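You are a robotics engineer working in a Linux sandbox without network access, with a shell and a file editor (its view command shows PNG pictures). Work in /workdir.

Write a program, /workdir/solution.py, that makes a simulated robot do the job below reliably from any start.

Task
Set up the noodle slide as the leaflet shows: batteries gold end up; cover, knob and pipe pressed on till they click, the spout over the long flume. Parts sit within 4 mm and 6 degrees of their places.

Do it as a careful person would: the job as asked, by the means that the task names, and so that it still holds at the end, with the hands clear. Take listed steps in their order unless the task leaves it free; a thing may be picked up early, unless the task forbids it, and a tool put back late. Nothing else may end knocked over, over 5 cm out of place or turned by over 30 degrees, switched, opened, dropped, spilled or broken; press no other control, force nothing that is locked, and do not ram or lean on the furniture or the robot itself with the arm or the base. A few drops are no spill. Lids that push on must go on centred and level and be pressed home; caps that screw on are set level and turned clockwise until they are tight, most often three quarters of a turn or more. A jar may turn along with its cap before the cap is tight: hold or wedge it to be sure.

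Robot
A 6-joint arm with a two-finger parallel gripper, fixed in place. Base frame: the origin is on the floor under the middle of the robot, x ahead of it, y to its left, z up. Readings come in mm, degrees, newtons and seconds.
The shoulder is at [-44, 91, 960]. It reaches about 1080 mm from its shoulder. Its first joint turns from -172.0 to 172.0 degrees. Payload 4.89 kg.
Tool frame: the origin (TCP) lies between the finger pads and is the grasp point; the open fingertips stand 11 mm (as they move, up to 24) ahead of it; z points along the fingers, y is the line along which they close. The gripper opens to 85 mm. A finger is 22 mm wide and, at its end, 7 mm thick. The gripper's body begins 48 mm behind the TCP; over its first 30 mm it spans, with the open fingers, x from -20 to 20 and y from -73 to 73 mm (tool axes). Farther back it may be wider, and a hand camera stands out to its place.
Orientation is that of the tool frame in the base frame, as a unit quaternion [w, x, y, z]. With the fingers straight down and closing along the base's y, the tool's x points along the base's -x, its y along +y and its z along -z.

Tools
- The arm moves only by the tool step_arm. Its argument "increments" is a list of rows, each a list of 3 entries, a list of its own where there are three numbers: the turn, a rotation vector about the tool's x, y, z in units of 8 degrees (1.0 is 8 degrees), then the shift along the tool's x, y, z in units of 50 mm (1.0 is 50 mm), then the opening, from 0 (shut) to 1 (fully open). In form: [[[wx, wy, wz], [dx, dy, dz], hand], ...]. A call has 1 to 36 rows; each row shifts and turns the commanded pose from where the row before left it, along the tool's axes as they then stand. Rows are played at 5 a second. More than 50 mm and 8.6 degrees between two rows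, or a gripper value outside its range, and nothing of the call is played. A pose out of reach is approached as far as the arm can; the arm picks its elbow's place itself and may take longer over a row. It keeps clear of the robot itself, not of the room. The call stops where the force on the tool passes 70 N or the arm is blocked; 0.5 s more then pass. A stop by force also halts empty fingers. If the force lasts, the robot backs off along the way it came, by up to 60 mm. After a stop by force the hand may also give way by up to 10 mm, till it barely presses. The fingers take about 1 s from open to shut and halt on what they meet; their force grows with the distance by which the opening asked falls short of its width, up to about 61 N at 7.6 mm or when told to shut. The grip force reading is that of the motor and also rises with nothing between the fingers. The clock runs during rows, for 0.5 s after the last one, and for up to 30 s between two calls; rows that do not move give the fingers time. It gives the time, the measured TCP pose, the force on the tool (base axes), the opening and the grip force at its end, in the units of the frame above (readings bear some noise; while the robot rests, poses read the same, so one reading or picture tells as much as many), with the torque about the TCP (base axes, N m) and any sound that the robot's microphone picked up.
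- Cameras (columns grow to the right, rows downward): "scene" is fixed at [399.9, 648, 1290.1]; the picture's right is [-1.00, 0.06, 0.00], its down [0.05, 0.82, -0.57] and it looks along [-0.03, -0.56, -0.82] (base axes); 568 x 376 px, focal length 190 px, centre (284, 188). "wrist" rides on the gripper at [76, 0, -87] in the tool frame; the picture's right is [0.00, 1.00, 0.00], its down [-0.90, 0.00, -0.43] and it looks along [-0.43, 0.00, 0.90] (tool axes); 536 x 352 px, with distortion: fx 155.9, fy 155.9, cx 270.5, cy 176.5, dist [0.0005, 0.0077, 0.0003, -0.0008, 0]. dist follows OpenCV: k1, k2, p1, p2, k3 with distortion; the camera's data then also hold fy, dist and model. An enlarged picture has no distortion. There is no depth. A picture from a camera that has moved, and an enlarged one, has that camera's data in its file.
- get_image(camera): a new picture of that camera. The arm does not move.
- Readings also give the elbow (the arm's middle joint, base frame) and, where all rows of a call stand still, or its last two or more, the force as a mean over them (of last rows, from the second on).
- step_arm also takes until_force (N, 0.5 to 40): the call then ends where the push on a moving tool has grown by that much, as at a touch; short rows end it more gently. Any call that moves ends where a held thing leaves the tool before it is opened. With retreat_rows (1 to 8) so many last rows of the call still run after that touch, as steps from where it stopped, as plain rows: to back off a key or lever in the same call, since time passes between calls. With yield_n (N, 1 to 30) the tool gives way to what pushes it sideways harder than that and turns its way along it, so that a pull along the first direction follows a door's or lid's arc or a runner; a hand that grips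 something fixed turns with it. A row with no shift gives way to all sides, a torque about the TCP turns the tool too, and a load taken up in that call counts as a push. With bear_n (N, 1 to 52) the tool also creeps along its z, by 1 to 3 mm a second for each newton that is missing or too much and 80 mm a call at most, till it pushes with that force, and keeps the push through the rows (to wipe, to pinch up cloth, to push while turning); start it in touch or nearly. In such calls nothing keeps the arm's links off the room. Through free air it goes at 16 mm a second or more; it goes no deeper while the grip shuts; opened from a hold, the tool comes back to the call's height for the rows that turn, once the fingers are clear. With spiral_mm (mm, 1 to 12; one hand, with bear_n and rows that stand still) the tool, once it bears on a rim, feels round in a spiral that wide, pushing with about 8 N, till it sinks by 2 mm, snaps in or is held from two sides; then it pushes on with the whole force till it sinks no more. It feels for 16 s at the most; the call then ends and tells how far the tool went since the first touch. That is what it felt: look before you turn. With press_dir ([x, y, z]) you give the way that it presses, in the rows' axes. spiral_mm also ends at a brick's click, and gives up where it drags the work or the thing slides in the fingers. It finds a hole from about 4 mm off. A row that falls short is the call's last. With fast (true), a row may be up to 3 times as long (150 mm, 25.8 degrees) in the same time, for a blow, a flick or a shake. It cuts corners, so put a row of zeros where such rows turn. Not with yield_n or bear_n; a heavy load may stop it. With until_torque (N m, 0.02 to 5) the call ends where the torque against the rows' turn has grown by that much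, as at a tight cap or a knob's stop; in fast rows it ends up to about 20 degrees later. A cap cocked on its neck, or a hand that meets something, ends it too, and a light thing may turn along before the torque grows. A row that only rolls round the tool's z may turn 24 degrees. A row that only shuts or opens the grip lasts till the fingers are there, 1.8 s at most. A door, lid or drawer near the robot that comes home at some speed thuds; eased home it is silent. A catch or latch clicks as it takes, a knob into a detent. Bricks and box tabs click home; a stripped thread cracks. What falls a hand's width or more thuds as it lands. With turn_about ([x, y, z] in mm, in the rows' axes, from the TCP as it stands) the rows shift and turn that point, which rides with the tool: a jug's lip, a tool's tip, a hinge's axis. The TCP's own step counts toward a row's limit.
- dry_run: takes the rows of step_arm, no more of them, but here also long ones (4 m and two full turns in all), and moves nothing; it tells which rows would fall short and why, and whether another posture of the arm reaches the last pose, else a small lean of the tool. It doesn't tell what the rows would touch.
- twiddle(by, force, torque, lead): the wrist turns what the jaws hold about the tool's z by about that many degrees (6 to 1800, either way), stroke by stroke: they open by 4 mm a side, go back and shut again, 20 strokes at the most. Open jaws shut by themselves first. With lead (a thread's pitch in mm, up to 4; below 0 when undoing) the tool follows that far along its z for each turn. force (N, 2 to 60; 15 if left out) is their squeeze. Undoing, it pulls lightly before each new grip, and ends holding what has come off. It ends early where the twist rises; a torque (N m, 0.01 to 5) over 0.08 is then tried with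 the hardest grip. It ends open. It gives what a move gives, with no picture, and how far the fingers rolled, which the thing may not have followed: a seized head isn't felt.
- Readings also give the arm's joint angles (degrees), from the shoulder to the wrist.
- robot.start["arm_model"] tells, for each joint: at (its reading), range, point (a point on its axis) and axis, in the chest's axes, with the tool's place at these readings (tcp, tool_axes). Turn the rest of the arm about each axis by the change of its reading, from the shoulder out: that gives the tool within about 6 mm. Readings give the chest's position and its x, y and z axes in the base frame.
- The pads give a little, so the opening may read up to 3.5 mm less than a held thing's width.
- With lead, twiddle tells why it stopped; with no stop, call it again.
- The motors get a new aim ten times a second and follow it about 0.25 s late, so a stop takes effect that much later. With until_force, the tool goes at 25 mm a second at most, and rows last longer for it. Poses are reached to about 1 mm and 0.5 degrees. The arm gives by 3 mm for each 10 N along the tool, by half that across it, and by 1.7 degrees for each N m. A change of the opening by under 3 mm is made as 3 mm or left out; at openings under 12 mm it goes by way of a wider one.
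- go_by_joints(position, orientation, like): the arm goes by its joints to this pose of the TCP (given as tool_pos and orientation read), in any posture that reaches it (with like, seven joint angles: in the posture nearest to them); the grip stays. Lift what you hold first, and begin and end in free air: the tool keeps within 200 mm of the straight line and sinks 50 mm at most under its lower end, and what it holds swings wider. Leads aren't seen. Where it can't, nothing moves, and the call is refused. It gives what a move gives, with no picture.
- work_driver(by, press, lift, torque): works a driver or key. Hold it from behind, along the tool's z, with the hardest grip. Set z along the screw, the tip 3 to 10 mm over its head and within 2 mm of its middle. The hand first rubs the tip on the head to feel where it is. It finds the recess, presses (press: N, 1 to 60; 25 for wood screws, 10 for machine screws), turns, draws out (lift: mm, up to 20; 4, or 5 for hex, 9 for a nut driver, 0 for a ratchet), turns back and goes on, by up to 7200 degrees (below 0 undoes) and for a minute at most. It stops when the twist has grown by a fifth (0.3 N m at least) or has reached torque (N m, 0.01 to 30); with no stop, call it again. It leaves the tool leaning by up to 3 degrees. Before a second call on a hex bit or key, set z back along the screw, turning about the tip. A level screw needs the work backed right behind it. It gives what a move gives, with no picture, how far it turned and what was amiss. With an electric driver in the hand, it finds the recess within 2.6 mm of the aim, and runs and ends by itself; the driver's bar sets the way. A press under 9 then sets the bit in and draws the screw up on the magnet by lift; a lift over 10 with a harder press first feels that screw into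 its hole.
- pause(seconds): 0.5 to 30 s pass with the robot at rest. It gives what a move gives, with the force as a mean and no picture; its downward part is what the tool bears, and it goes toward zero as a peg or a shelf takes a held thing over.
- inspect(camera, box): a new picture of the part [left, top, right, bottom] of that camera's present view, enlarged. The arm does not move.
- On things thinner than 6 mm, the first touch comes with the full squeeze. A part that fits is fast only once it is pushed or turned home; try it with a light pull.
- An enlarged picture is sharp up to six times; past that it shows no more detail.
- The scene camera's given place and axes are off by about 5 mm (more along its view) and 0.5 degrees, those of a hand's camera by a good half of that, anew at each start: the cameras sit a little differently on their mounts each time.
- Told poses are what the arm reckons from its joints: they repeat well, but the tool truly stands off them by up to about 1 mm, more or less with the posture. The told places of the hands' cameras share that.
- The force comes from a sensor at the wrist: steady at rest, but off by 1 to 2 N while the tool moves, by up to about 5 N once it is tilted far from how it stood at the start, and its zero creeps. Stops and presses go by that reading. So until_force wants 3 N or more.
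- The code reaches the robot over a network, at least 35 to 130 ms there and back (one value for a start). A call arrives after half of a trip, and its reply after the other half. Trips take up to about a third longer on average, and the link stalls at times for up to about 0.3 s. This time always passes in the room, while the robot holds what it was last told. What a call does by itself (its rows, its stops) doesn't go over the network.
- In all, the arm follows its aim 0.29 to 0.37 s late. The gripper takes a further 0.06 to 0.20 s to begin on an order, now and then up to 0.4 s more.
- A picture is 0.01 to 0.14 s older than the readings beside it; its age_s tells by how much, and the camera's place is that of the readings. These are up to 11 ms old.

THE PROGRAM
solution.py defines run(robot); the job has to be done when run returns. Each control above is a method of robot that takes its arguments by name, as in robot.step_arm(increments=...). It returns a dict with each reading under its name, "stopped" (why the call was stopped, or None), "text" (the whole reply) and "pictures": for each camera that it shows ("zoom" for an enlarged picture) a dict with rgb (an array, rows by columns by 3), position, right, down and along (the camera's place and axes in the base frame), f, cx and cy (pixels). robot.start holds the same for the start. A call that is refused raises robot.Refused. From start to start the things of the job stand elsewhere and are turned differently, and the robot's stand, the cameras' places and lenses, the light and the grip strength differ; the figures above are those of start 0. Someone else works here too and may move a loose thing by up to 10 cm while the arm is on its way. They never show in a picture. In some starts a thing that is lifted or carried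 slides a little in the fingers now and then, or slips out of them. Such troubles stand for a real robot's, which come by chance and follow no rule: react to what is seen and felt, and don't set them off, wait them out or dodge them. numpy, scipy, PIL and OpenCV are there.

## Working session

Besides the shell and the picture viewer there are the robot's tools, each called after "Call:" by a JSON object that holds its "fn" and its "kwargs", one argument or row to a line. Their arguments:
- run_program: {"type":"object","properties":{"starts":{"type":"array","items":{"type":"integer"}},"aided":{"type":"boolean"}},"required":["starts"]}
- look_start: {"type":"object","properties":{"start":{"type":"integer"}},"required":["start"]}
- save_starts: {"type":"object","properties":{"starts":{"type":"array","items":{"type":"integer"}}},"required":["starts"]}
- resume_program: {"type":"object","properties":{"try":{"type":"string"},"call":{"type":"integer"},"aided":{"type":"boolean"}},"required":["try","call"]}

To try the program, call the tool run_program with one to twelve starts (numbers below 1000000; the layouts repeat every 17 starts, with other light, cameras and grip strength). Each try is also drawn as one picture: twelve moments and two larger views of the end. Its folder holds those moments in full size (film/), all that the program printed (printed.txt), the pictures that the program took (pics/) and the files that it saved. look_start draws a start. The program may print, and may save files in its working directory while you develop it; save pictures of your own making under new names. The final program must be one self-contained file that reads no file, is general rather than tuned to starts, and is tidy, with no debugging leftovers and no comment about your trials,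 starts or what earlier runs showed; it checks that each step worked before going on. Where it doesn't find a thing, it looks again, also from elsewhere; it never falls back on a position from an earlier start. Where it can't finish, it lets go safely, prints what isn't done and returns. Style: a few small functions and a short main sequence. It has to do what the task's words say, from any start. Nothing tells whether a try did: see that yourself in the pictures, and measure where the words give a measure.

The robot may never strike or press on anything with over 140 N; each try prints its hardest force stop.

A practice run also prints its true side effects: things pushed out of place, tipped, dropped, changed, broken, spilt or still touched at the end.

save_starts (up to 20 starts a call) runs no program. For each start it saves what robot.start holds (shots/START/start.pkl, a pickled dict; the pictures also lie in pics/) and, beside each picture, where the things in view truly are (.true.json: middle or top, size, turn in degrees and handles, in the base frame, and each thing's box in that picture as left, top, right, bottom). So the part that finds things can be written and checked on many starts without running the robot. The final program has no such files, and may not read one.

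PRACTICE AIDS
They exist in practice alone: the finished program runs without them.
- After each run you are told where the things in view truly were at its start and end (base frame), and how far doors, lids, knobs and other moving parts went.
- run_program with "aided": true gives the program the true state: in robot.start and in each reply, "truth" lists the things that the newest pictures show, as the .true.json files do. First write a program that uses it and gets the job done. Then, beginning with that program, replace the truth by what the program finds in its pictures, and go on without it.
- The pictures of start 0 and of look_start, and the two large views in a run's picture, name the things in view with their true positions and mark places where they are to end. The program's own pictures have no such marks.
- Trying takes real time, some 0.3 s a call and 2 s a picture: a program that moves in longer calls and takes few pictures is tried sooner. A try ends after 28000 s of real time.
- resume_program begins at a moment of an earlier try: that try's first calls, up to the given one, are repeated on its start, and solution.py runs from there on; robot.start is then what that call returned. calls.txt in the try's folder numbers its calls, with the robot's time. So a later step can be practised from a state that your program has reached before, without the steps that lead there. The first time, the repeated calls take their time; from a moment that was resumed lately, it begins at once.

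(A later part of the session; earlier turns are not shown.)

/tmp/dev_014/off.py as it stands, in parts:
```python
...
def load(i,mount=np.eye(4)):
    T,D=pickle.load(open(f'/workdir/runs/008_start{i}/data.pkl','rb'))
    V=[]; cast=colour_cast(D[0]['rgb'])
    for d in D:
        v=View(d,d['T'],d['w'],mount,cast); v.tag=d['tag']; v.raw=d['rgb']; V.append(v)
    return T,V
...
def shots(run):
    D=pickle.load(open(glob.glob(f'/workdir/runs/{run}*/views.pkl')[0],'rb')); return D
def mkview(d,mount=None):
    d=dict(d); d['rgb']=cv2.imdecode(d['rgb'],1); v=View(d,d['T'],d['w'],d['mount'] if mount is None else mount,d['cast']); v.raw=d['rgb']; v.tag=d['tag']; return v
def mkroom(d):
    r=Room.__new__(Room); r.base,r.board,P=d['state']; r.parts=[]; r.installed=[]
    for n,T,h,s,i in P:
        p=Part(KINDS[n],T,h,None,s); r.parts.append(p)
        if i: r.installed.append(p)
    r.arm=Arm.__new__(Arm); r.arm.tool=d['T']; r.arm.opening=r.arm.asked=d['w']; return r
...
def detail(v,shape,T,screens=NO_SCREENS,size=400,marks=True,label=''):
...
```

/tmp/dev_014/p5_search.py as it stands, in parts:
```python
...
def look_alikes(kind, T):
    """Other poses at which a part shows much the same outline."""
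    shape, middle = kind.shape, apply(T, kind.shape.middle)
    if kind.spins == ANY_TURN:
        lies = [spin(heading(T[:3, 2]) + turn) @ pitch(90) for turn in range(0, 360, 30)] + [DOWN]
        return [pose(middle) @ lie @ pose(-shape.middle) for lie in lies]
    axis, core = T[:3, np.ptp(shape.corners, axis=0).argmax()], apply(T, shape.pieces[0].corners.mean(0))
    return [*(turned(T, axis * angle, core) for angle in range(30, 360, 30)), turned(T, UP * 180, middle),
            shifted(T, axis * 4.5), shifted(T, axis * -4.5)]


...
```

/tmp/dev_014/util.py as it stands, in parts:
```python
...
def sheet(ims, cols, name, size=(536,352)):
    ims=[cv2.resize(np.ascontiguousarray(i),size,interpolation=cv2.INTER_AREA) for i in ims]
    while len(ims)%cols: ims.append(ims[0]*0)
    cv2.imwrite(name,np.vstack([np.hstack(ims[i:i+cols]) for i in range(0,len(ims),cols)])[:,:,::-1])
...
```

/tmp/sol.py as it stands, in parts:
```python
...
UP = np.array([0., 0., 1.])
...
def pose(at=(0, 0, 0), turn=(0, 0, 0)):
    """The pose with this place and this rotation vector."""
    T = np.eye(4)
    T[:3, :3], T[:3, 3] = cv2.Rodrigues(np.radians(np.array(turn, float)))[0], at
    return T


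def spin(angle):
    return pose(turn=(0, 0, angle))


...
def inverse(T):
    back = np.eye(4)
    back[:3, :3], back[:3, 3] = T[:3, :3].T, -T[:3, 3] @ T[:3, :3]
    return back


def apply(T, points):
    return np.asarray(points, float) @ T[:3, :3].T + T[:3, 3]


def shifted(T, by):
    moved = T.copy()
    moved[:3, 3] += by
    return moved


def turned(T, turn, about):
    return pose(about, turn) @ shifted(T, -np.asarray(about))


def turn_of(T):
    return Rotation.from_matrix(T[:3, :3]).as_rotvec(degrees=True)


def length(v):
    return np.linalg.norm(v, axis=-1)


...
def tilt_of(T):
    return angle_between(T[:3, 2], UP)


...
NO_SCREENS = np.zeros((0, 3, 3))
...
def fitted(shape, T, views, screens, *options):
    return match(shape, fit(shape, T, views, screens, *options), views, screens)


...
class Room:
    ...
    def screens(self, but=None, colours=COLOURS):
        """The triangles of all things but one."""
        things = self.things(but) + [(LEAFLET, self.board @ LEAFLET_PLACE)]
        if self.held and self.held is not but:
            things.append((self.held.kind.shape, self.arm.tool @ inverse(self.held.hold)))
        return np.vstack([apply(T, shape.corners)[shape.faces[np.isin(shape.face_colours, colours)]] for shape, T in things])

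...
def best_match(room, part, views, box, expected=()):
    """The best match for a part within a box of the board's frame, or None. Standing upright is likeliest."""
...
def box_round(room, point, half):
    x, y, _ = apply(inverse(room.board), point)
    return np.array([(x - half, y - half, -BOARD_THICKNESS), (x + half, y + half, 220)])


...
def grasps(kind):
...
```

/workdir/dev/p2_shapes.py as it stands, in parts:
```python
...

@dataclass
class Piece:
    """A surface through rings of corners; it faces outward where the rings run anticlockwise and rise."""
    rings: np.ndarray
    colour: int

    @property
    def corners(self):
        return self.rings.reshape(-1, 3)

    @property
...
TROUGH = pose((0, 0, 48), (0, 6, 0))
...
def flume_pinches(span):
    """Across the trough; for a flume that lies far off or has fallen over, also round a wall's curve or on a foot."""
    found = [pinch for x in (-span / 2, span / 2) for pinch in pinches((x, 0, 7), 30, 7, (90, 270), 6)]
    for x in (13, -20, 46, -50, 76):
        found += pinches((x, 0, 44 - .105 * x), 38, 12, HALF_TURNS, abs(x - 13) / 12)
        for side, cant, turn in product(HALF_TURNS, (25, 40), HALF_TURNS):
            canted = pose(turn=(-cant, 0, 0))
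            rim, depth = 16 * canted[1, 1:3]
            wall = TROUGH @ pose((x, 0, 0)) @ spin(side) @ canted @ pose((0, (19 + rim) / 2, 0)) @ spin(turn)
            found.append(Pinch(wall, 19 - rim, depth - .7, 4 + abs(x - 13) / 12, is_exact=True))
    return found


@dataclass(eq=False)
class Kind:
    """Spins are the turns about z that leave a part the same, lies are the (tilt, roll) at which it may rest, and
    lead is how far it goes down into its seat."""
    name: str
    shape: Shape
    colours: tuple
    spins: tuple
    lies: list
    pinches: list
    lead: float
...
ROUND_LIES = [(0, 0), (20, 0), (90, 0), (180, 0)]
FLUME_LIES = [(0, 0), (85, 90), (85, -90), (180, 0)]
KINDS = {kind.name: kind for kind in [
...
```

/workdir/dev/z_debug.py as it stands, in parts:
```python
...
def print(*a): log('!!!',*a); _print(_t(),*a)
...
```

```bash
cd /workdir/dev && export OMP_NUM_THREADS=1 && cat > t_hold0.py <<'E'
from off import *
out=[]
for d in sorted(glob.glob('/workdir/runs/01[456]*')):
    D=pickle.load(open(d+'/views.pkl','rb'))
    for i,z in enumerate(D):
        if z['tag'] and z['tag'].startswith('measure_hold'): out.append((d.split('/')[-1],i,z))
pickle.dump(out,open('holds.pkl','wb')); print(len(out))
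import collections
S=collections.defaultdict(list)
for n,i,z in out:
    r=mkroom(z); p=r.held; v=mkview(z); sh=p.kind.shape
    e=r.arm.tool@inverse(p.hold); f=fitted(sh,e,[v],r.screens(p),6,(3,.5,3,.5,2,.5),r.arm.tool[:3,:3])
    S[p.kind.name].append((round(f.share,2),n[:3]+n[9:],i))
for k,v in S.items():
    a=np.array([x[0] for x in v]); print(k,len(a),np.quantile(a,[0,.1,.25,.5,.9]).round(2),sorted(v)[:7])
E
time python3 t_hold0.py
```

```text
503
battery 64 [0.71 0.83 0.86 0.87 0.9 ] [(np.float64(0.71), '01665', 38), (np.float64(0.8), '01659', 31), (np.float64(0.81), '01442', 31), (np.float64(0.81), '01643', 36), (np.float64(0.82), '01442', 22), (np.float64(0.82), '01544', 31), (np.float64(0.83), '01444', 31)]
cover 32 [0.52 0.76 0.87 0.89 0.95] [(np.float64(0.52), '01444', 75), (np.float64(0.73), '01643', 54), (np.float64(0.73), '01656', 40), (np.float64(0.76), '01437', 40), (np.float64(0.8), '01444', 65), (np.float64(0.85), '01444', 50), (np.float64(0.86), '01434', 40)]
knob 48 [0.53 0.81 0.86 0.9  0.95] [(np.float64(0.53), '01656', 62), (np.float64(0.6), '01439', 57), (np.float64(0.67), '01652', 57), (np.float64(0.8), '01535', 72), (np.float64(0.8), '01635', 57), (np.float64(0.81), '01669', 57), (np.float64(0.82), '01547', 52)]
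basin 24 [0.53 0.62 0.67 0.69 0.73] [(np.float64(0.53), '01656', 79), (np.float64(0.6), '01652', 74), (np.float64(0.61), '01434', 64), (np.float64(0.63), '01437', 64), (np.float64(0.64), '01643', 78), (np.float64(0.65), '01549', 64), (np.float64(0.68), '01435', 69)]
strainer 24 [0.78 0.85 0.89 0.91 0.94] [(np.float64(0.78), '01643', 87), (np.float64(0.83), '01656', 88), (np.float64(0.84), '01434', 73), (np.float64(0.87), '01435', 78), (np.float64(0.88), '01550', 77), (np.float64(0.88), '01635', 83), (np.float64(0.89), '01436', 73)]
short pillar 48 [0.84 0.89 0.9  0.92 0.95] [(np.float64(0.84), '01656', 97), (np.float64(0.84), '01656', 106), (np.float64(0.88), '01643', 105), (np.float64(0.89), '01434', 91), (np.float64(0.89), '01436', 82), (np.float64(0.89), '01440', 93), (np.float64(0.89), '01440', 102)]
tall pillar 48 [0.56 0.74 0.8  0.84 0.88] [(np.float64(0.56), '01434', 109), (np.float64(0.57), '01665', 121), (np.float64(0.7), '01434', 100), (np.float64(0.73), '01442', 109), (np.float64(0.74), '01437', 109), (np.float64(0.74), '01442', 100), (np.float64(0.74), '01544', 112)]
short flume 27 [0.7  0.83 0.86 0.92 0.97] [(np.float64(0.7), '01435', 123), (np.float64(0.81), '01439', 128), (np.float64(0.82), '01652', 128), (np.float64(0.83), '01443', 125), (np.float64(0.83), '01640', 118), (np.float64(0.84), '01635', 128), (np.float64(0.86), '01538', 118)]
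long flume 49 [0.28 0.57 0.62 0.82 0.97] [(np.float64(0.28), '01669', 177), (np.float64(0.31), '01669', 176), (np.float64(0.4), '01669', 175), (np.float64(0.54), '01669', 137), (np.float64(0.57), '01652', 143), (np.float64(0.57), '01652', 145), (np.float64(0.57), '01652', 147)]
pipe 53 [0.45 0.73 0.84 0.88 0.95] [(np.float64(0.45), '01635', 157), (np.float64(0.53), '01643', 150), (np.float64(0.6), '01544', 150), (np.float64(0.68), '01538', 147), (np.float64(0.68), '01640', 147), (np.float64(0.73), '01441', 136), (np.float64(0.73), '01538', 142)]
cup 86 [0.01 0.08 0.09 0.14 0.88] [(np.float64(0.01), '01665', 185), (np.float64(0.02), '01640', 165), (np.float64(0.08), '01640', 170), (np.float64(0.08), '01640', 171), (np.float64(0.08), '01640', 173), (np.float64(0.08), '01640', 175), (np.float64(0.08), '01640', 176)]
real	0m31.531s
user	0m31.107s
sys	0m0.536s
```

```bash
cd /workdir/dev && export OMP_NUM_THREADS=1 && cat > t_hold1.py <<'E'
from off import *
H={(n[:3]+n[9:],i):z for n,i,z in pickle.load(open('holds.pkl','rb'))}
cases=[('01635',157),('01643',150),('01544',150),('01538',147),('01434',109),('01665',121),('01444',75),('01656',62),('01656',79),('01669',137),('01652',143),('01635',137)]
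ims=[]
for c in cases:
    z=H[c]; r=mkroom(z); p=r.held; v=mkview(z); sh=p.kind.shape; tool=r.arm.tool
    e=tool@inverse(p.hold); sc=r.screens(p)
    f=fitted(sh,e,[v],sc,6,(3,.5,3,.5,2,.5),tool[:3,:3])
    # where is the part in the tool frame
    loc=inverse(p.hold)
    print(c,p.kind.name,'w %.1f'%z['w'],'share %.2f edges %.2f col %.2f'%(f.share,f.on_edges,f.in_colour),'origin in tool',loc[:3,3].round(1),'axis',loc[:3,2].round(3))
    ims.append(detail(v,sh,f.pose,sc,380,label=f'{c} {f.share:.2f}'))
sheet(ims,4,'/workdir/v.png',(380,380))
E
python3 t_hold1.py
```

```text
('01635', 157) pipe w 22.0 share 0.45 edges 0.45 col 0.67 origin in tool [43.8 -1.3 43.7] axis [-0.866  0.006 -0.5  ]
('01643', 150) pipe w 21.6 share 0.53 edges 0.53 col 0.75 origin in tool [ 89.   -0.4 104.3] axis [-0.709  0.001 -0.705]
('01544', 150) pipe w 21.8 share 0.60 edges 0.60 col 0.88 origin in tool [  0.2  -0.1 140.7] axis [-0.001  0.    -1.   ]
('01538', 147) pipe w 22.0 share 0.68 edges 0.68 col 0.97 origin in tool [ -0.4   1.6 140.2] axis [ 0.002 -0.003 -1.   ]
('01434', 109) tall pillar w 24.2 share 0.56 edges 0.56 col 0.77 origin in tool [ 22.3  -0.1 100.5] axis [-0.254 -0.004 -0.967]
('01665', 121) tall pillar w 24.0 share 0.57 edges 0.57 col 0.89 origin in tool [ -0.8   1.4 103.1] axis [ 0.005 -0.005 -1.   ]
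('01444', 75) cover w 36.0 share 0.52 edges 0.52 col 0.86 origin in tool [ 0.6 -0.6 30.3] axis [ 0.003  0.003 -1.   ]
('01656', 62) knob w 25.5 share 0.53 edges 0.53 col 0.81 origin in tool [ 7.6 -0.4 31.2] axis [-0.707 -0.002 -0.707]
('01656', 79) basin w 3.6 share 0.53 edges 0.53 col 0.80 origin in tool [-0.7 58.2 51.5] axis [ 0. -0. -1.]
('01669', 137) long flume w 3.1 share 0.54 edges 0.54 col 0.90 origin in tool [ 8.2 -2.7 60.8] axis [ 0.106  0.412 -0.905]
('01652', 143) long flume w 3.2 share 0.57 edges 0.57 col 0.91 origin in tool [ 8.2 -3.9 60.9] axis [ 0.1    0.423 -0.9  ]
('01635', 137) long flume w 3.2 share 0.63 edges 0.63 col 0.89 origin in tool [ 7.9 -3.5 60.5] axis [ 0.109  0.419 -0.901]
```

View /workdir/v.png

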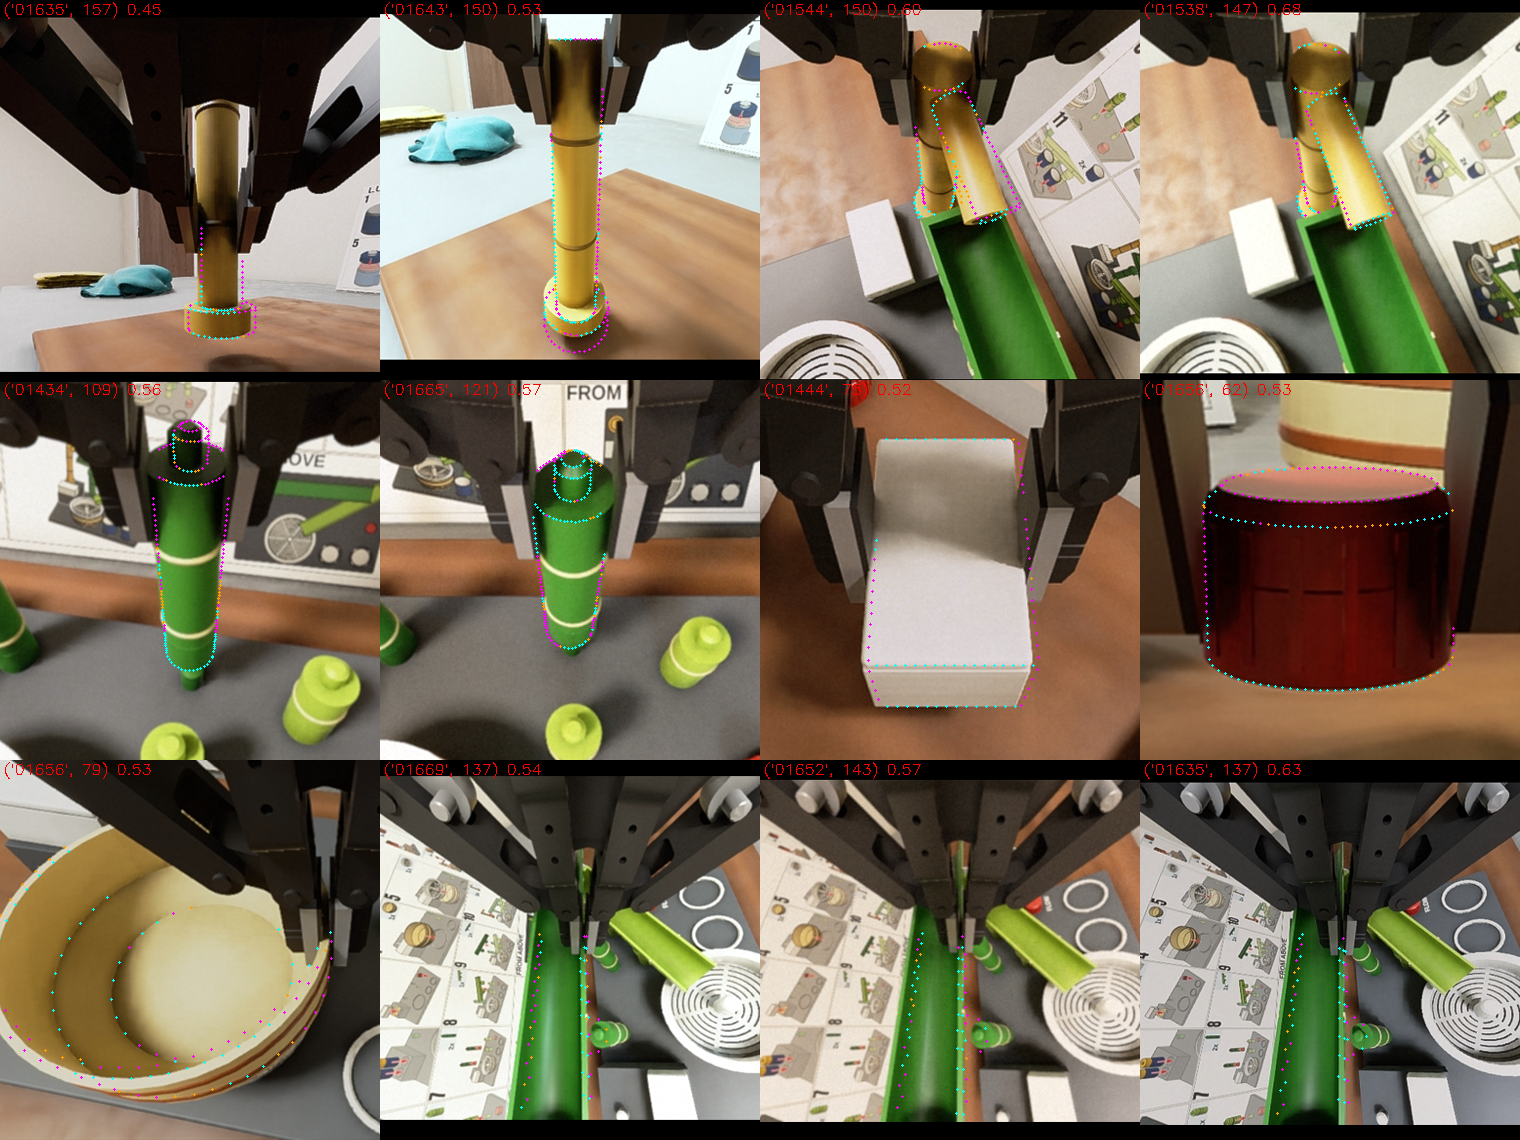

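```bash
cd /workdir/dev && export OMP_NUM_THREADS=1 && cat > t_hold2.py <<'E'
from off import *
import collections
from multiprocessing import Pool
HL=pickle.load(open('holds.pkl','rb'))
SLIPS=[*(pose((0,0,slide),(0,swing,0)) for swing in (-24,-12,-5,0,5,12,24) for slide in (0,7) if swing or slide),
       *(pose(turn=(roll,0,0)) for roll in (-36,-27,-18,-9,9,18,27,36))]
def project(p):
    G=grasps(p.kind); Hs=np.array([g.hold for g in G])
    d=length(Hs[:,:3,3]-p.hold[:3,3])+np.linalg.norm(Hs[:,:3,:3]-p.hold[:3,:3],axis=(1,2))*60
    g=G[d.argmin()]; x,y,z=(inverse(g.hold)@p.hold)[:3,3]
    return g.hold@pose((x,0,z)),d.min()
def one(a):
    n,i,z=a; r=mkroom(z); p=r.held; v=mkview(z); sh=p.kind.shape; tool=r.arm.tool; sc=r.screens(p)
    old=fitted(sh,tool@inverse(p.hold),[v],sc,6,(3,.5,3,.5,2,.5),tool[:3,:3])
    h,d=project(p)
    if d>4: h=p.hold
    e=tool@inverse(h)
    slack=(3,1.2,3,3 if z['w']<8 else .7,2,.7)
    near=lambda T:fitted(sh,T,[v],sc,6,slack,tool[:3,:3])
    f0=f=near(e); pads=tool@pose((0,0,12)); steps=[]
    for _ in range(2):
        if f.share>.8: break
        R=[near(pads@s@inverse(pads)@f.pose) for s in SLIPS]; k=int(np.argmax([x.worth for x in R]))
        steps.append((k,round(R[k].share,2)))
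        if R[k].share<f.share+.12: break
        f=R[k]
    dl=inverse(h)@inverse(f.pose)@tool
    return n[:3]+n[9:],i,p.kind.name,d,old.share,f0.share,f.share,steps,dl[:3,3].round(1),turn_of(dl).round(1),f.pose
if __name__=='__main__':
    HL=[a for a in HL if not (a[0][:3]+a[0][9:] in('01640','01665') and a[1]>163)]
    with Pool(2) as P: R=P.map(one,HL,8)
    pickle.dump(R,open('/tmp/hold2.pkl','wb'))
    S=collections.defaultdict(list)
    for x in R: S[x[2]].append(x[4:7])
    for k,v in S.items(): print(k,len(v),*[np.quantile(np.array(v)[:,j],[0,.1,.5]).round(2) for j in range(3)])
    for x in R:
        if x[6]<.7 and x[2] not in('basin','cup') or x[6]!=x[5]: print(*x[:3],'d %.1f old %.2f new %.2f fin %.2f'%x[3:7],*x[7:10])
E
time python3 t_hold2.py 2>&1 | sed 's/np.float64//g'
```

```text
battery 64 [0.71 0.83 0.87] [0.78 0.84 0.87] [0.78 0.84 0.87]
cover 32 [0.52 0.76 0.89] [0.8  0.88 0.92] [0.8  0.88 0.92]
knob 48 [0.53 0.81 0.9 ] [0.54 0.82 0.9 ] [0.72 0.82 0.9 ]
basin 24 [0.53 0.62 0.69] [0.45 0.52 0.7 ] [0.45 0.53 0.71]
strainer 24 [0.78 0.85 0.91] [0.87 0.89 0.91] [0.87 0.89 0.91]
short pillar 48 [0.84 0.89 0.93] [0.84 0.88 0.92] [0.84 0.88 0.92]
tall pillar 48 [0.56 0.74 0.84] [0.68 0.75 0.84] [0.68 0.75 0.84]
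short flume 27 [0.7  0.83 0.92] [0.78 0.86 0.91] [0.78 0.86 0.91]
long flume 49 [0.28 0.57 0.82] [0.32 0.58 0.91] [0.32 0.6  0.92]
pipe 51 [0.45 0.73 0.88] [0.62 0.78 0.9 ] [0.74 0.82 0.9 ]
cup 40 [0.62 0.75 0.83] [0.63 0.77 0.84] [0.63 0.77 0.84]
01434 109 tall pillar d 1.4 old 0.56 new 0.68 fin 0.68 [(6, (0.64))] [ 0.6 -1.5  0.1] [-0.7 -0.1  0.2]
01439 57 knob d 1.4 old 0.60 new 0.62 fin 0.77 [(8, (0.77)), (6, (0.69))] [ 5.5 -0.3 -5.2] [ 0.1 -6.4 -0.2]
01441 64 basin d 1.7 old 0.70 new 0.55 fin 0.70 [(7, (0.7)), (5, (0.57))] [0.3 0.5 0.5] [ 0.3 -0.  -0.1]
01544 150 pipe d 0.7 old 0.60 new 0.63 fin 0.75 [(6, (0.75)), (2, (0.75))] [ 1.1 -1.3 -4.7] [-1.   0.6 -0.7]
01635 137 long flume d 1.0 old 0.63 new 0.62 fin 0.62 [(0, (0.74))] [-0.1 -0.2 -0. ] [ 0.1 -0.  -0.1]
01635 139 long flume d 1.0 old 0.59 new 0.54 fin 0.68 [(1, (0.68)), (8, (0.67))] [-8.1 -0.2 -4.2] [ 0.5 23.2  0. ]
01635 140 long flume d 1.1 old 0.66 new 0.59 fin 0.59 [(1, (0.65))] [ 0.  -0.5 -0.3] [-0.4  0.1 -0.1]
01635 142 long flume d 1.7 old 0.62 new 0.66 fin 0.66 [(0, (0.7))] [-0.  -0.7  0. ] [-0.5  0.1 -0.1]
01635 143 long flume d 27.3 old 0.62 new 0.63 fin 0.63 [(15, (0.65))] [-0.1  0.8 -0.2] [ 0.5 -0.2  0.2]
01643 150 pipe d 1.0 old 0.53 new 0.62 fin 0.93 [(4, (0.93))] [ 0.  -0.8 -2.1] [-0.   3.6 -0.1]
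01652 57 knob d 1.6 old 0.67 new 0.65 fin 0.78 [(8, (0.78)), (6, (0.8))] [ 6.6  0.9 -5.8] [ 0.1 -7.3 -0.1]
01652 143 long flume d 1.1 old 0.57 new 0.61 fin 0.61 [(0, (0.7))] [-0.2 -0.3 -0.5] [-0.2 -0.1 -0.3]
01652 145 long flume d 1.2 old 0.57 new 0.59 fin 0.94 [(15, (0.94))] [0.5 3.2 1.3] [18.4 -0.1 -0.2]
01652 146 long flume d 40.3 old 0.60 new 0.60 fin 0.60 [(15, (0.67))] [ 0.  -0.6  0. ] [-0.7  0.  -0. ]
01652 148 long flume d 38.9 old 0.67 new 0.63 fin 0.63 [(2, (0.7))] [ 0.1  0.1 -0.1] [ 0.7 -0.3 -0.1]
01652 149 long flume d 38.6 old 0.64 new 0.64 fin 0.64 [(3, (0.67))] [-0.4  0.1 -0.1] [ 0.3 -0.2  0. ]
01652 150 long flume d 38.4 old 0.58 new 0.62 fin 0.62 [(2, (0.69))] [ 0.1  0.1 -0.2] [ 0.3 -0.  -0. ]
01652 151 long flume d 37.7 old 0.65 new 0.68 fin 0.68 [(3, (0.66))] [-0.3  0.   0.3] [ 0.4 -0.2  0. ]
01652 152 long flume d 37.6 old 0.62 new 0.62 fin 0.62 [(0, (0.66))] [-0.6 -0.3  0.1] [-0.2 -0.3  0. ]
01652 153 long flume d 37.5 old 0.63 new 0.64 fin 0.64 [(2, (0.7))] [ 1.1  0.2 -0.3] [-0.   0.4  0.1]
01656 62 knob d 1.0 old 0.53 new 0.54 fin 0.72 [(10, (0.72)), (5, (0.7))] [ 6.2 -1.2 -3.4] [ 0.2 -9.3 -0.2]
01669 137 long flume d 1.4 old 0.54 new 0.61 fin 0.61 [(1, (0.63))] [-0.1 -0.7 -0.3] [-1.   0.2 -0.2]
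01669 139 long flume d 44.7 old 0.64 new 0.56 fin 0.56 [(15, (0.62))] [ 0.1 -0.1 -0.2] [-0.2  0.1  0. ]
01669 175 long flume d 0.6 old 0.40 new 0.43 fin 0.43 [(3, (0.44))] [ 0.2  0.2 -1. ] [-0.   0.1  0. ]
01669 176 long flume d 0.6 old 0.31 new 0.36 fin 0.36 [(4, (0.39))] [-0.7 -0.1  1.5] [ 0.2  0.4 -0. ]
01669 177 long flume d 0.6 old 0.28 new 0.32 fin 0.32 [(3, (0.41))] [-0.9 -0.2  0.5] [ 0.1  0.1 -0. ]
real	1m2.720s
user	1m58.075s
sys	0m2.283s
```

```bash
cd /workdir/dev && export OMP_NUM_THREADS=1 && cat > t_hold3.py <<'E'
from t_hold2 import *
H={(n[:3]+n[9:],i):z for n,i,z in HL}; R={x[:2]:x for x in pickle.load(open('/tmp/hold2.pkl','rb'))}
for c in [('01635',137),('01652',143),('01669',137)]:
    z=H[c]; r=mkroom(z); p=r.held; v=mkview(z); sh=p.kind.shape; tool=r.arm.tool; sc=r.screens(p)
    h,d=project(p); e=tool@inverse(h); pads=tool@pose((0,0,12))
    near=lambda T:fitted(sh,T,[v],sc,6,(3,1.2,3,3,2,.7),tool[:3,:3])
    F=[near(pads@s@inverse(pads)@e) for s in SLIPS]
    print(c,' '.join('%d:%.2f/%.0f/%.0f'%(k,f.share,f.lines,f.worth) for k,f in enumerate(F)))
    f=max(F,key=lambda f:f.share); dl=inverse(h)@inverse(f.pose)@tool; print(dl[:3,3].round(1),turn_of(dl).round(1))
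ims=[]
for c in [('01439',57),('01652',57),('01656',62),('01544',150)]:
    z=H[c]; r=mkroom(z); p=r.held; v=mkview(z); sh=p.kind.shape; tool=r.arm.tool; sc=r.screens(p)
    h,d=project(p)
    ims+=[detail(v,sh,tool@inverse(h),sc,380,label=f'{c} prior'),detail(v,sh,R[c][-1],sc,380,label='fit')]
sheet(ims,4,'/workdir/v.png',(380,380))
E
python3 t_hold3.py; grep -n -A6 "v57\]" ../runs/014_start39*/log.txt ../runs/016_start52*/log.txt | cut -c1-200;  grep -n -A6 "v62\]" ../runs/016_start56*/log.txt | cut -c1-200
```

```text
('01635', 137) 0:0.66/593/317 1:0.68/628/344 2:0.72/444/308 3:0.64/506/293 4:0.66/347/238 5:0.70/380/272 6:0.67/372/241 7:0.58/350/206 8:0.63/356/233 9:0.57/330/173 10:0.50/334/147 11:0.55/342/131 12:0.43/366/99 13:0.52/207/202 14:0.92/224/307 15:0.97/230/323 16:0.76/341/301 17:0.48/377/177 18:0.55/388/186 19:0.27/400/8 20:0.35/390/17
[-0.3  2.7  0.9] [17.4  0.3 -0. ]
('01652', 143) 0:0.64/618/308 1:0.67/604/328 2:0.66/429/283 3:0.64/454/286 4:0.64/381/252 5:0.67/376/264 6:0.64/370/237 7:0.50/340/175 8:0.66/350/238 9:0.49/319/140 10:0.58/356/194 11:0.48/328/106 12:0.45/367/107 13:0.53/204/200 14:0.89/220/292 15:0.94/230/310 16:0.76/340/296 17:0.50/370/183 18:0.52/391/156 19:0.43/397/77 20:0.50/391/69
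[0.1 2.7 1.3] [17.7 -0.4 -0.3]
('01669', 137) 0:0.61/606/267 1:0.65/663/333 2:0.68/395/274 3:0.73/438/308 4:0.65/348/239 5:0.70/359/259 6:0.65/362/242 7:0.43/339/167 8:0.64/353/247 9:0.53/351/166 10:0.58/340/196 11:0.46/342/95 12:0.48/360/124 13:0.71/213/243 14:0.95/212/279 15:0.93/224/298 16:0.78/332/302 17:0.56/357/190 18:0.55/381/165 19:0.47/396/99 20:0.45/396/68
[-0.5  5.1 -0.9] [25.5  0.9 -0. ]
../runs/014_start39/log.txt:53: 458 c166 measure_hold (True_, share 0.76, [4.9, 0.2, -4.6], [0.0, -6.4, -0.0]) [1s v57]
../runs/014_start39/log.txt-54- 462 c168 lower (True_, 0, [-0.2, 0.4, -0.4], lean 51) [0s v58]
../runs/014_start39/log.txt-55- 478 c176 best_match (knob, (0.96, [513.5, 11.5, 752.1], yaw -59.3 tilt 0.0)) [2s v61]
../runs/014_start39/log.txt-56- 478 c176 locate (knob, share 0.96, [157.0, 0.0]) [3s v58]
../runs/014_start39/log.txt-57- 499 c182 pick (knob, share 0.91, lean 1 slant 1 roll 4 w 26.0) [6s v61]
../runs/014_start39/log.txt-58- 506 c184 measure_hold (True_, share 0.95, [-1.0, 0.9, 0.7], [0.1, 0.3, 0.0]) [0s v62]
../runs/014_start39/log.txt-59- 506 c185 check_base (True_, share 0.96, ([635.1, 250.0, 743.3], yaw -90.0 tilt 0.0)) [0s v64]
--
../runs/016_start52/log.txt:57: 418 c163 measure_hold (True_, share 0.66, [0.9, 0.5, -0.5], [0.0, -0.1, -0.1]) [0s v57]
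../runs/016_start52/log.txt-58- 421 c165    touch at 0.2 F [1.0, 1.0, -0.0]
../runs/016_start52/log.txt-59- 421 c165 lower (True_, 0, [0.7, -0.1, 0.2], lean 45) [0s v58]
../runs/016_start52/log.txt-60- 436 c173 best_match (knob, (0.93, [544.7, 58.8, 752.6], yaw -147.5 tilt 0.0)) [2s v61]
../runs/016_start52/log.txt-61- 436 c173 locate (knob, share 0.93, [134.9, 0.0]) [3s v58]
../runs/016_start52/log.txt-62- 449 c178 pick (knob, share 0.93, lean 0 slant 0 roll -1 w 25.6) [1s v61]
../runs/016_start52/log.txt-63- 453 c180 measure_hold (True_, share 0.89, [-0.2, 1.0, 0.4], [0.0, 0.3, -0.0]) [0s v62]
63: 493 c184 measure_hold (True_, share 0.57, [1.2, -0.3, -0.1], [0.0, 0.3, -0.0]) [1s v62]
64- 497 c186    touch at 0.2 F [2.0, 2.0, 1.0]
65- 497 c186 lower (True_, 0, [0.4, 0.3, 0.1], lean 45) [0s v63]
66- 512 c194 best_match (knob, (0.95, [603.0, 10.4, 752.0], yaw 27.3 tilt 0.0)) [2s v66]
67- 512 c194 locate (knob, share 0.95, [105.9, 0.0]) [3s v63]
68- 525 c199 pick (knob, share 0.90, lean 0 slant 0 roll -21 w 26.0) [1s v66]
69- 529 c201 measure_hold (True_, share 0.95, [-0.1, -0.3, 0.5], [-0.0, 0.3, -0.0]) [0s v67]
```

View /workdir/v.png

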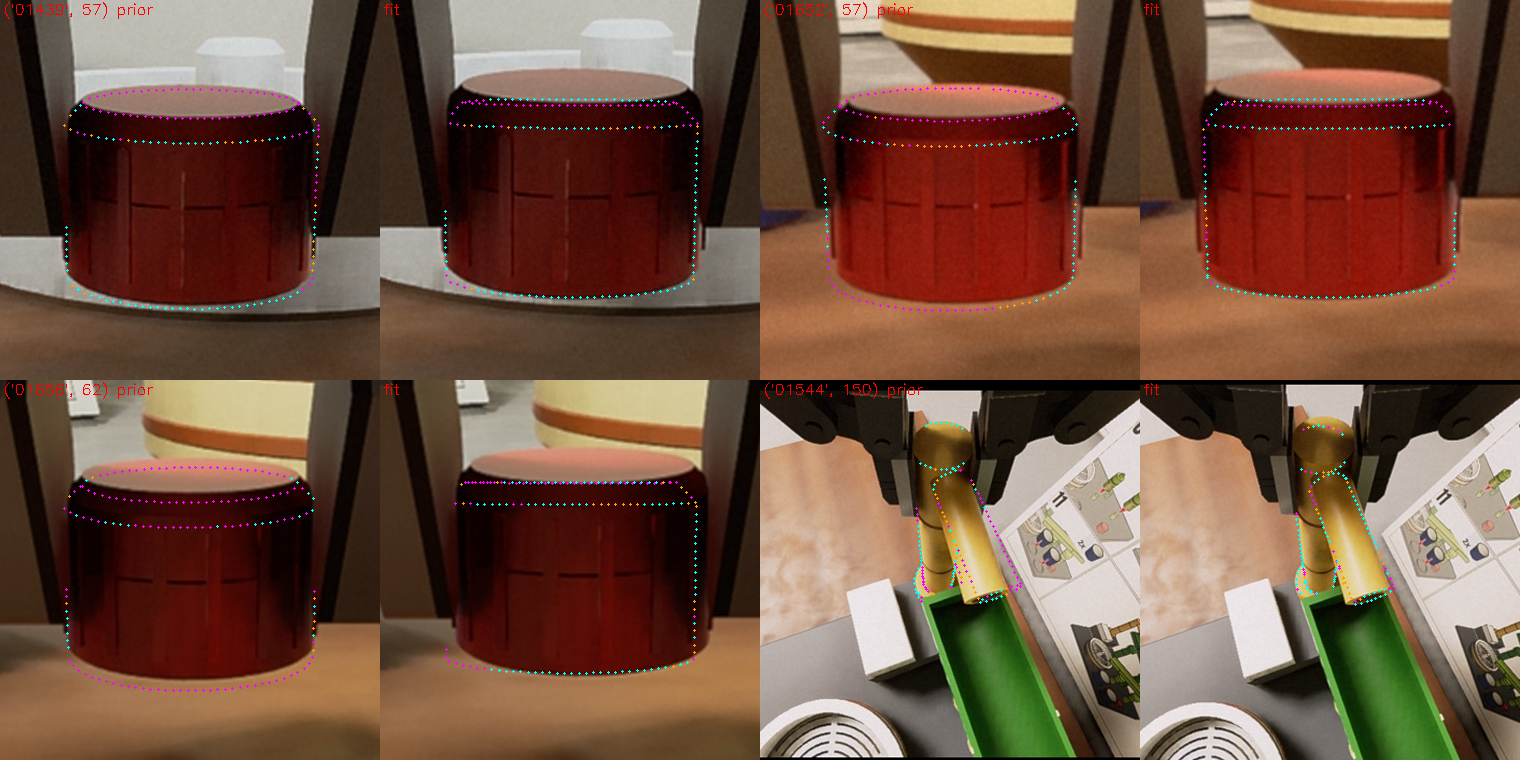

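```bash
cd /workdir/dev && export OMP_NUM_THREADS=1 && sed -n '135,175p' ../runs/016_start69*/log.txt | cut -c1-170; cat > t_x.py <<'E'
from off import *
D=shots('016_start69'); print([(i,D[i]['tag']) for i in range(136,152)])
ims=[]
for i in (140,141,142,143,144,145):
    v=mkview(D[i]); r=mkroom(D[146]); p=[q for q in r.parts if q.kind.name=='long flume'][0]
    ims.append(detail(v,p.kind.shape,p.pose,NO_SCREENS,500,label=str(i)))
sheet(ims,3,'/workdir/v.png',(500,500))
E
python3 t_x.py
```

```text
 878 c387 lower (True_, 11, [-0.5, -0.1, 1.1], lean 0) [0s v130]
 893 c395 check_base (True_, share 0.90, ([635.1, 300.9, 742.5], yaw -90.2 tilt 0.0)) [0s v133]
 893 c395 locate (short flume, share 0.77, [1.2, 0.9]) [0s v130]
 908 c402 best_match (long flume, (0.73, [739.8, 713.6, 772.5], yaw -22.9 tilt 0.0)) [6s v136]
 908 c402 locate (long flume, share 0.65, [427.8, 67.2]) [7s v133]
 925 c407 pick (long flume, share 0.75, lean 25 slant 25 roll 61 w 3.1) [0s v136]
 932 c409 measure_hold (True_, share 0.66, [-8.3, 0.0, -5.3], [-0.0, 23.8, 0.0]) [0s v137]
 932 c410 check_base (True_, share 0.89, ([634.6, 301.1, 742.6], yaw -90.2 tilt 0.0)) [0s v139]
 941 c412 measure_hold (True_, share 0.64, [-10.6, 0.1, -12.1], [-0.0, 24.1, 0.2]) [0s v139]
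 945 c414    touch at 1.5 F [1.0, -1.0, -1.0]
 945 c414 lower (True_, 0, [-0.0, -0.1, 1.5], lean 39) [0s v140]
 964 c422 best_match (long flume, (0.6, [622.6, -60.3, 769.7], yaw 57.7 tilt 110.2)) [5s v143]
 964 c422 !!! long flume: the long flume isnt where it was
 979 c428 best_match (long flume, (0.62, [624.1, -57.8, 769.0], yaw 57.7 tilt 110.9)) [5s v146]
 979 c428 locate (long flume, share 0.17, [406.6, 147.8]) [5s v143]
 999 c435 !!! long flume: the fingers missed the long flume
1012 c441 best_match (long flume, (0.7, [613.6, -77.9, 769.3], yaw -110.4 tilt 110.1)) [6s v150]
1012 c441 locate (long flume, share 0.58, [405.4, 110.1]) [6s v147]
1035 c448 !!! long flume: the fingers missed the long flume
1047 c454 best_match (long flume, (0.7, [614.5, -79.6, 769.6], yaw -110.1 tilt 111.6)) [6s v154]
1047 c454 locate (long flume, share 0.19, [406.6, 111.6]) [6s v151]
1071 c462 !!! long flume: the fingers missed the long flume
1083 c468 best_match (long flume, (0.74, [614.5, -81.4, 769.2], yaw -110.1 tilt 110.0)) [5s v158]
1083 c468 locate (long flume, share 0.24, [408.4, 110.0]) [5s v155]
1105 c475 !!! long flume: the fingers missed the long flume
1117 c481 best_match (long flume, (0.7, [615.2, -82.6, 769.8], yaw -109.7 tilt 110.8)) [5s v162]
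1117 c481 locate (long flume, share 0.23, [409.2, 110.8]) [5s v159]
1139 c488 !!! long flume: the fingers missed the long flume
1151 c494 best_match (long flume, (0.71, [615.3, -85.8, 769.0], yaw -109.5 tilt 111.3)) [5s v166]
1151 c494 locate (long flume, share 0.72, [412.4, 111.3]) [5s v163]
1174 c501 !!! long flume: the fingers missed the long flume
1186 c507 best_match (long flume, (0.73, [615.0, -88.6, 768.7], yaw -109.3 tilt 110.5)) [6s v170]
1186 c507 locate (long flume, share 0.18, [415.1, 110.5]) [7s v167]
1209 c514 !!! long flume: the fingers missed the long flume
1221 c520 best_match (long flume, (0.68, [615.7, -90.6, 769.0], yaw -108.7 tilt 109.5)) [5s v174]
1221 c520 locate (long flume, share 0.18, [416.8, 109.5]) [5s v171]
1240 c525 pick (long flume, share 0.63, lean 20 slant 90 roll -9 w 28.6) [3s v174]
1249 c528 measure_hold (True_, share 0.41, [0.0, 0.0, -0.5], [-0.0, -0.2, 0.1]) [1s v175]
1255 c532    touch at 10.8 F [-0.0, 0.0, 2.0]
1255 c532 lower (False_, 0, [0.3, -0.5, 10.9], lean 0) [0s v176]
1256 c533 !!! long flume: the long flume doesnt go down into its place
[(136, 'pick long flume'), (137, 'measure_hold long flume'), (138, 'deliver long flume'), (139, 'measure_hold long flume'), (140, 'locate long flume'), (141, 'locate long flume'), (142, 'locate long flume'), (143, 'locate long flume'), (144, 'locate long flume'), (145, 'locate long flume'), (146, 'pick long flume'), (147, 'locate long flume'), (148, 'locate long flume'), (149, 'locate long flume'), (150, 'pick long flume'), (151, 'locate long flume')]
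```

View /workdir/v.png

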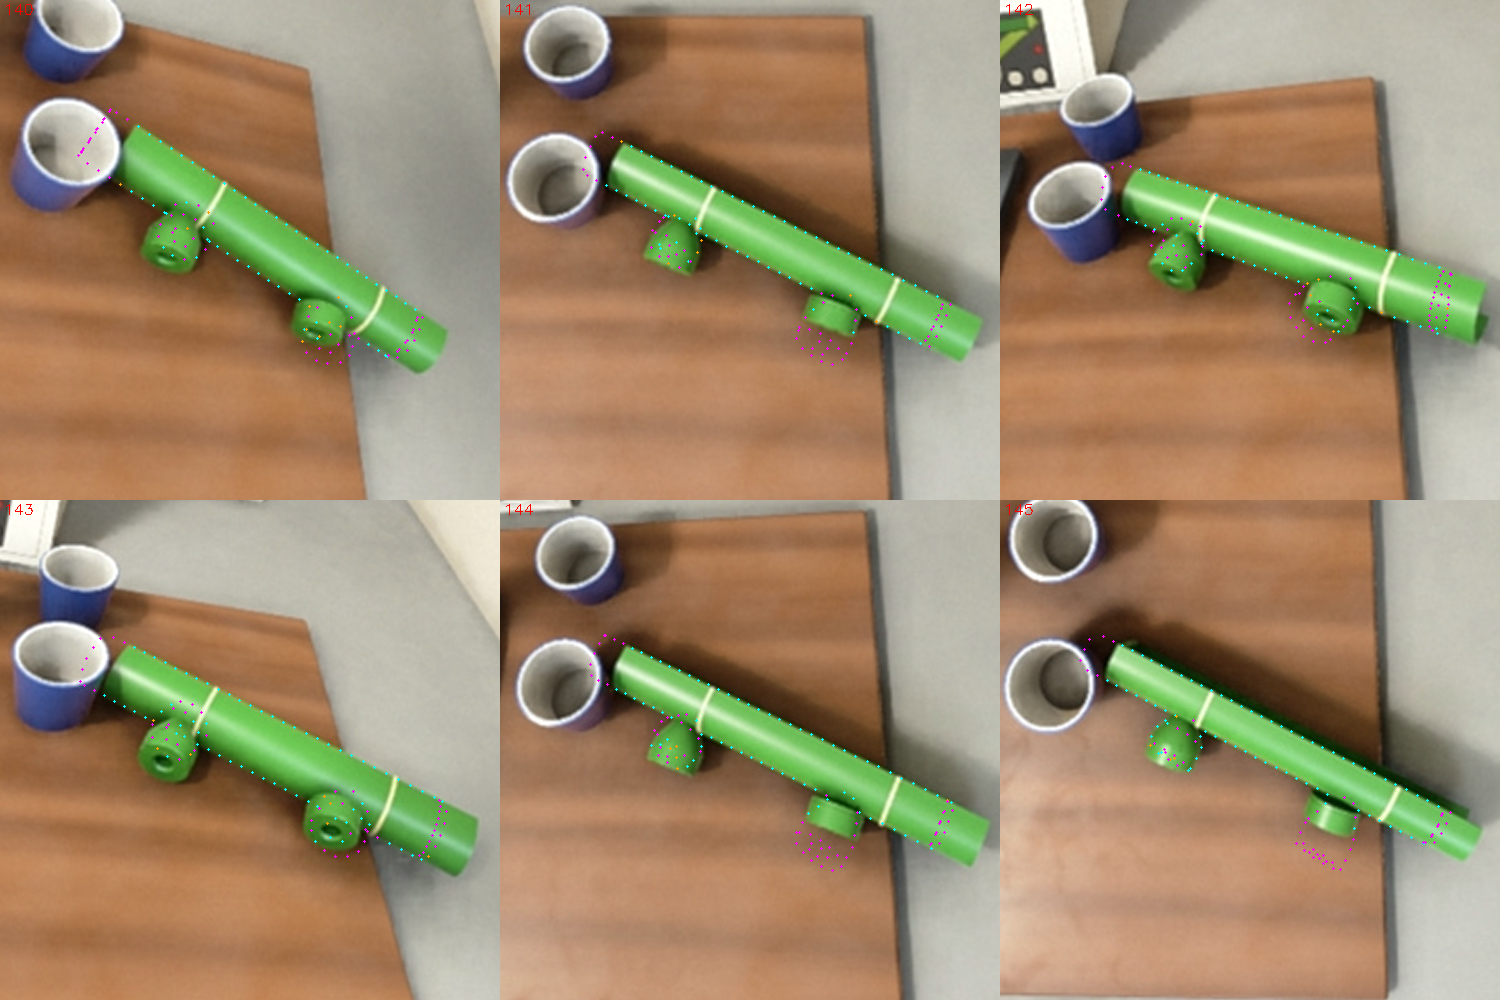

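```bash
cd /workdir/dev && cp -r /workdir/dev /tmp/dev_016 && python3 - <<'E'
import re
def sub(f,a,b,n=1):
    s=open(f).read(); assert s.count(a)>=1,(f,a); assert n==0 or s.count(a)==n,(f,a,s.count(a)); open(f,'w').write(s.replace(a,b))
# --- pinches
sub('p2_shapes.py','''@dataclass
class Pinch:
    """A place to grip: the fingers close along the frame's y and their tips pass its origin by depth. Unless it is
    exact, they may also slant or go less deep."""
    frame: np.ndarray
    width: float
    depth: float
    cost: float = 0
    is_exact: bool = False
''','''@dataclass(eq=False)
class Pinch:
    """A place to grip: the fingers close along the frame's y and their tips pass its origin by depth. On a curved
    wall the part gives way till the wall lies flat between them; give is how the hold changes by that."""
    frame: np.ndarray
    width: float
    depth: float
    cost: float = 0
    give: np.ndarray = None
''')
sub('p2_shapes.py','''            canted = pose(turn=(-cant, 0, 0))
            rim, depth = 16 * canted[1, 1:3]
            wall = TROUGH @ pose((x, 0, 0)) @ spin(side) @ canted @ pose((0, (19 + rim) / 2, 0)) @ spin(turn)
            found.append(Pinch(wall, 19 - rim, depth - .7, 4 + abs(x - 13) / 12, is_exact=True))
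''','''            section, canted = TROUGH @ pose((x, 0, 0)) @ spin(side), pose(turn=(-cant, 0, 0))
            rim, depth = 16 * canted[1, 1:3]
            wall = section @ canted @ pose((0, (19 + rim) / 2, 0)) @ spin(turn)
            give = turned(np.eye(4), section[:3, 0] * (cant - 7), apply(section, (0, 17.5, -1)))
            found.append(Pinch(wall, 19 - rim, depth - .7, abs(x - 13) / 12 + cant / 5, give))
''')
sub('p2_shapes.py','FLUME_LIES = [(0, 0), (85, 90), (85, -90), (180, 0)]','FLUME_LIES = [(0, 0), *product((85, 110), (90, -90)), (180, 0)]')
sub('p5_search.py','''    return [*(turned(T, axis * angle, core) for angle in range(30, 360, 30)), turned(T, UP * 180, middle),
            shifted(T, axis * 4.5), shifted(T, axis * -4.5)]''','''    ends_swapped = [turned(T, UP * 180, middle), T @ TROUGH @ spin(180) @ inverse(TROUGH), T @ spin(180)]
    return [*(turned(T, axis * angle, core) for angle in range(30, 360, 30)), *ends_swapped,
            shifted(T, axis * 4.5), shifted(T, axis * -4.5)]''')
E
cat > t_x.py <<'E'
from off import *
D=shots('016_start69')
ims=[]
for i in (140,143,147,151,155):
    V=[mkview(D[j]) for j in range(i,i+3)]; r=mkroom(D[i]); p=[q for q in r.parts if q.kind.name=='long flume'][0]
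    t=time.time(); f=best_match(r,p,V,box_round(r,p.middle,p.kind.shape.radius+110),[p.pose])
    print(i,round(f.share,2),apply(f.pose,p.kind.shape.middle).round(1),'tilt %.1f'%tilt_of(f.pose),'xz %.1f'%np.degrees(np.arcsin(f.pose[2,0])),'low %.1f'%(apply(f.pose,p.kind.shape.corners)[:,2].min()-r.board[2,3]),round(time.time()-t,1))
    if i<147: ims+=[detail(v,p.kind.shape,f.pose,NO_SCREENS,400,label=str(i)) for v in V]
sheet(ims,3,'/workdir/v.png',(400,400))
E
OMP_NUM_THREADS=1 python3 t_x.py; cat t_chain.py
```

```text
140 0.72 [614.3 -77.1 769.7] tilt 110.6 xz -2.7 low 1.8 10.8
143 0.74 [614.9 -76.2 768.9] tilt 110.3 xz -2.1 low 2.0 7.5
147 0.7 [613.5 -78.  769.3] tilt 110.0 xz -2.7 low 1.2 5.3
151 0.7 [614.5 -79.5 769.5] tilt 111.0 xz -2.7 low 1.4 5.5
155 0.73 [614.6 -81.4 769.1] tilt 109.9 xz -2.4 low 1.7 6.2
# plans pick / set-down chains for parts that lie anywhere
from off import *
import cProfile
def chain(room,p,seat):
    out=[]; p.seat=seat
    for k in range(5):
        g,o=Planner(room,p).grasp(); tool=p.pose@g.hold
        p.hold,p.pose=g.hold,None; room.arm.tool=tool; room.arm.opening=g.width; P=Planner(room,p)
        c,goal,_=P.to_seat(g.hold,g.width); how='seat'
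        if c==np.inf: c,goal,_=P.to_spot(g.hold,g.width); how='spot'
        room.arm.move=lambda *a,**k: None
        room.carry(shifted(goal@g.hold,UP*(20+p.kind.lead*(how=='seat'))))
        out.append('w%.0f s%d l%.0f>%s'%(g.width,g.slant,lean_of(tool),'SEAT' if how=='seat' else '(%.0f,%.0f)t%.0f'%(*goal[:2,3],tilt_of(goal))))
        p.hold,p.pose=None,goal
        if how=='seat': return out
    return out+['LOOP']
def state_for(D,name):
    i=[i for i,d in enumerate(D) if d['tag']=='locate '+name][0]; return mkroom(D[i])
if __name__=='__main__':
  rng=np.random.default_rng(int(sys.argv[1])); runs=['015_start44','015_start47','015_start38','015_start49','015_start50']; DD={r:shots(r) for r in runs}
  for name in sys.argv[3:]:
    name=name.replace('_',' ')
    for n in range(int(sys.argv[2])):
        run=runs[rng.integers(len(runs))]; room=state_for(DD[run],name)
        p=[q for q in room.parts if q.kind.name==name and q not in room.installed][0]; seat=[s for k,s in STEPS if k==name][0]
        for _ in range(300):
            lie=[l for l in p.kind.lies if l[0]!=20][rng.integers(len([l for l in p.kind.lies if l[0]!=20]))]
            if lie[0]==0 and rng.random()<.8 or lie[0]>100 and rng.random()<.7: continue
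            T=room.board@pose((rng.uniform(-430,430),rng.uniform(-160,150),0))@spin(rng.uniform(0,360))@pitch(lie[0])@spin(lie[1])
            x,y,_=apply(inverse(room.base),T[:3,3]); z=room.board[2,3]+16*(abs(x)<165 and abs(y)<105)
            T=shifted(T,UP*(z-apply(T,p.kind.shape.corners)[:,2].min()))
            if room.clearance(shifted(T,UP*2),p.kind.shape.box[None],p)>1 or min(KDTree(np.vstack([apply(A,s.skin) for s,A in room.things(p)])).query(apply(shifted(T,UP*2),p.kind.shape.skin))[0])>1.5: break
        p.pose=T; t=time.process_time(); m=p.middle
        try: r=' '.join(chain(room,p,seat))
        except Trouble as e: r='FAIL '+str(e)
        print(name,run[-2:],lie,m.round().tolist(),'r%.0f'%length((m-WAIST)[:2]),r,'%.0fs'%(time.process_time()-t),flush=True)
```

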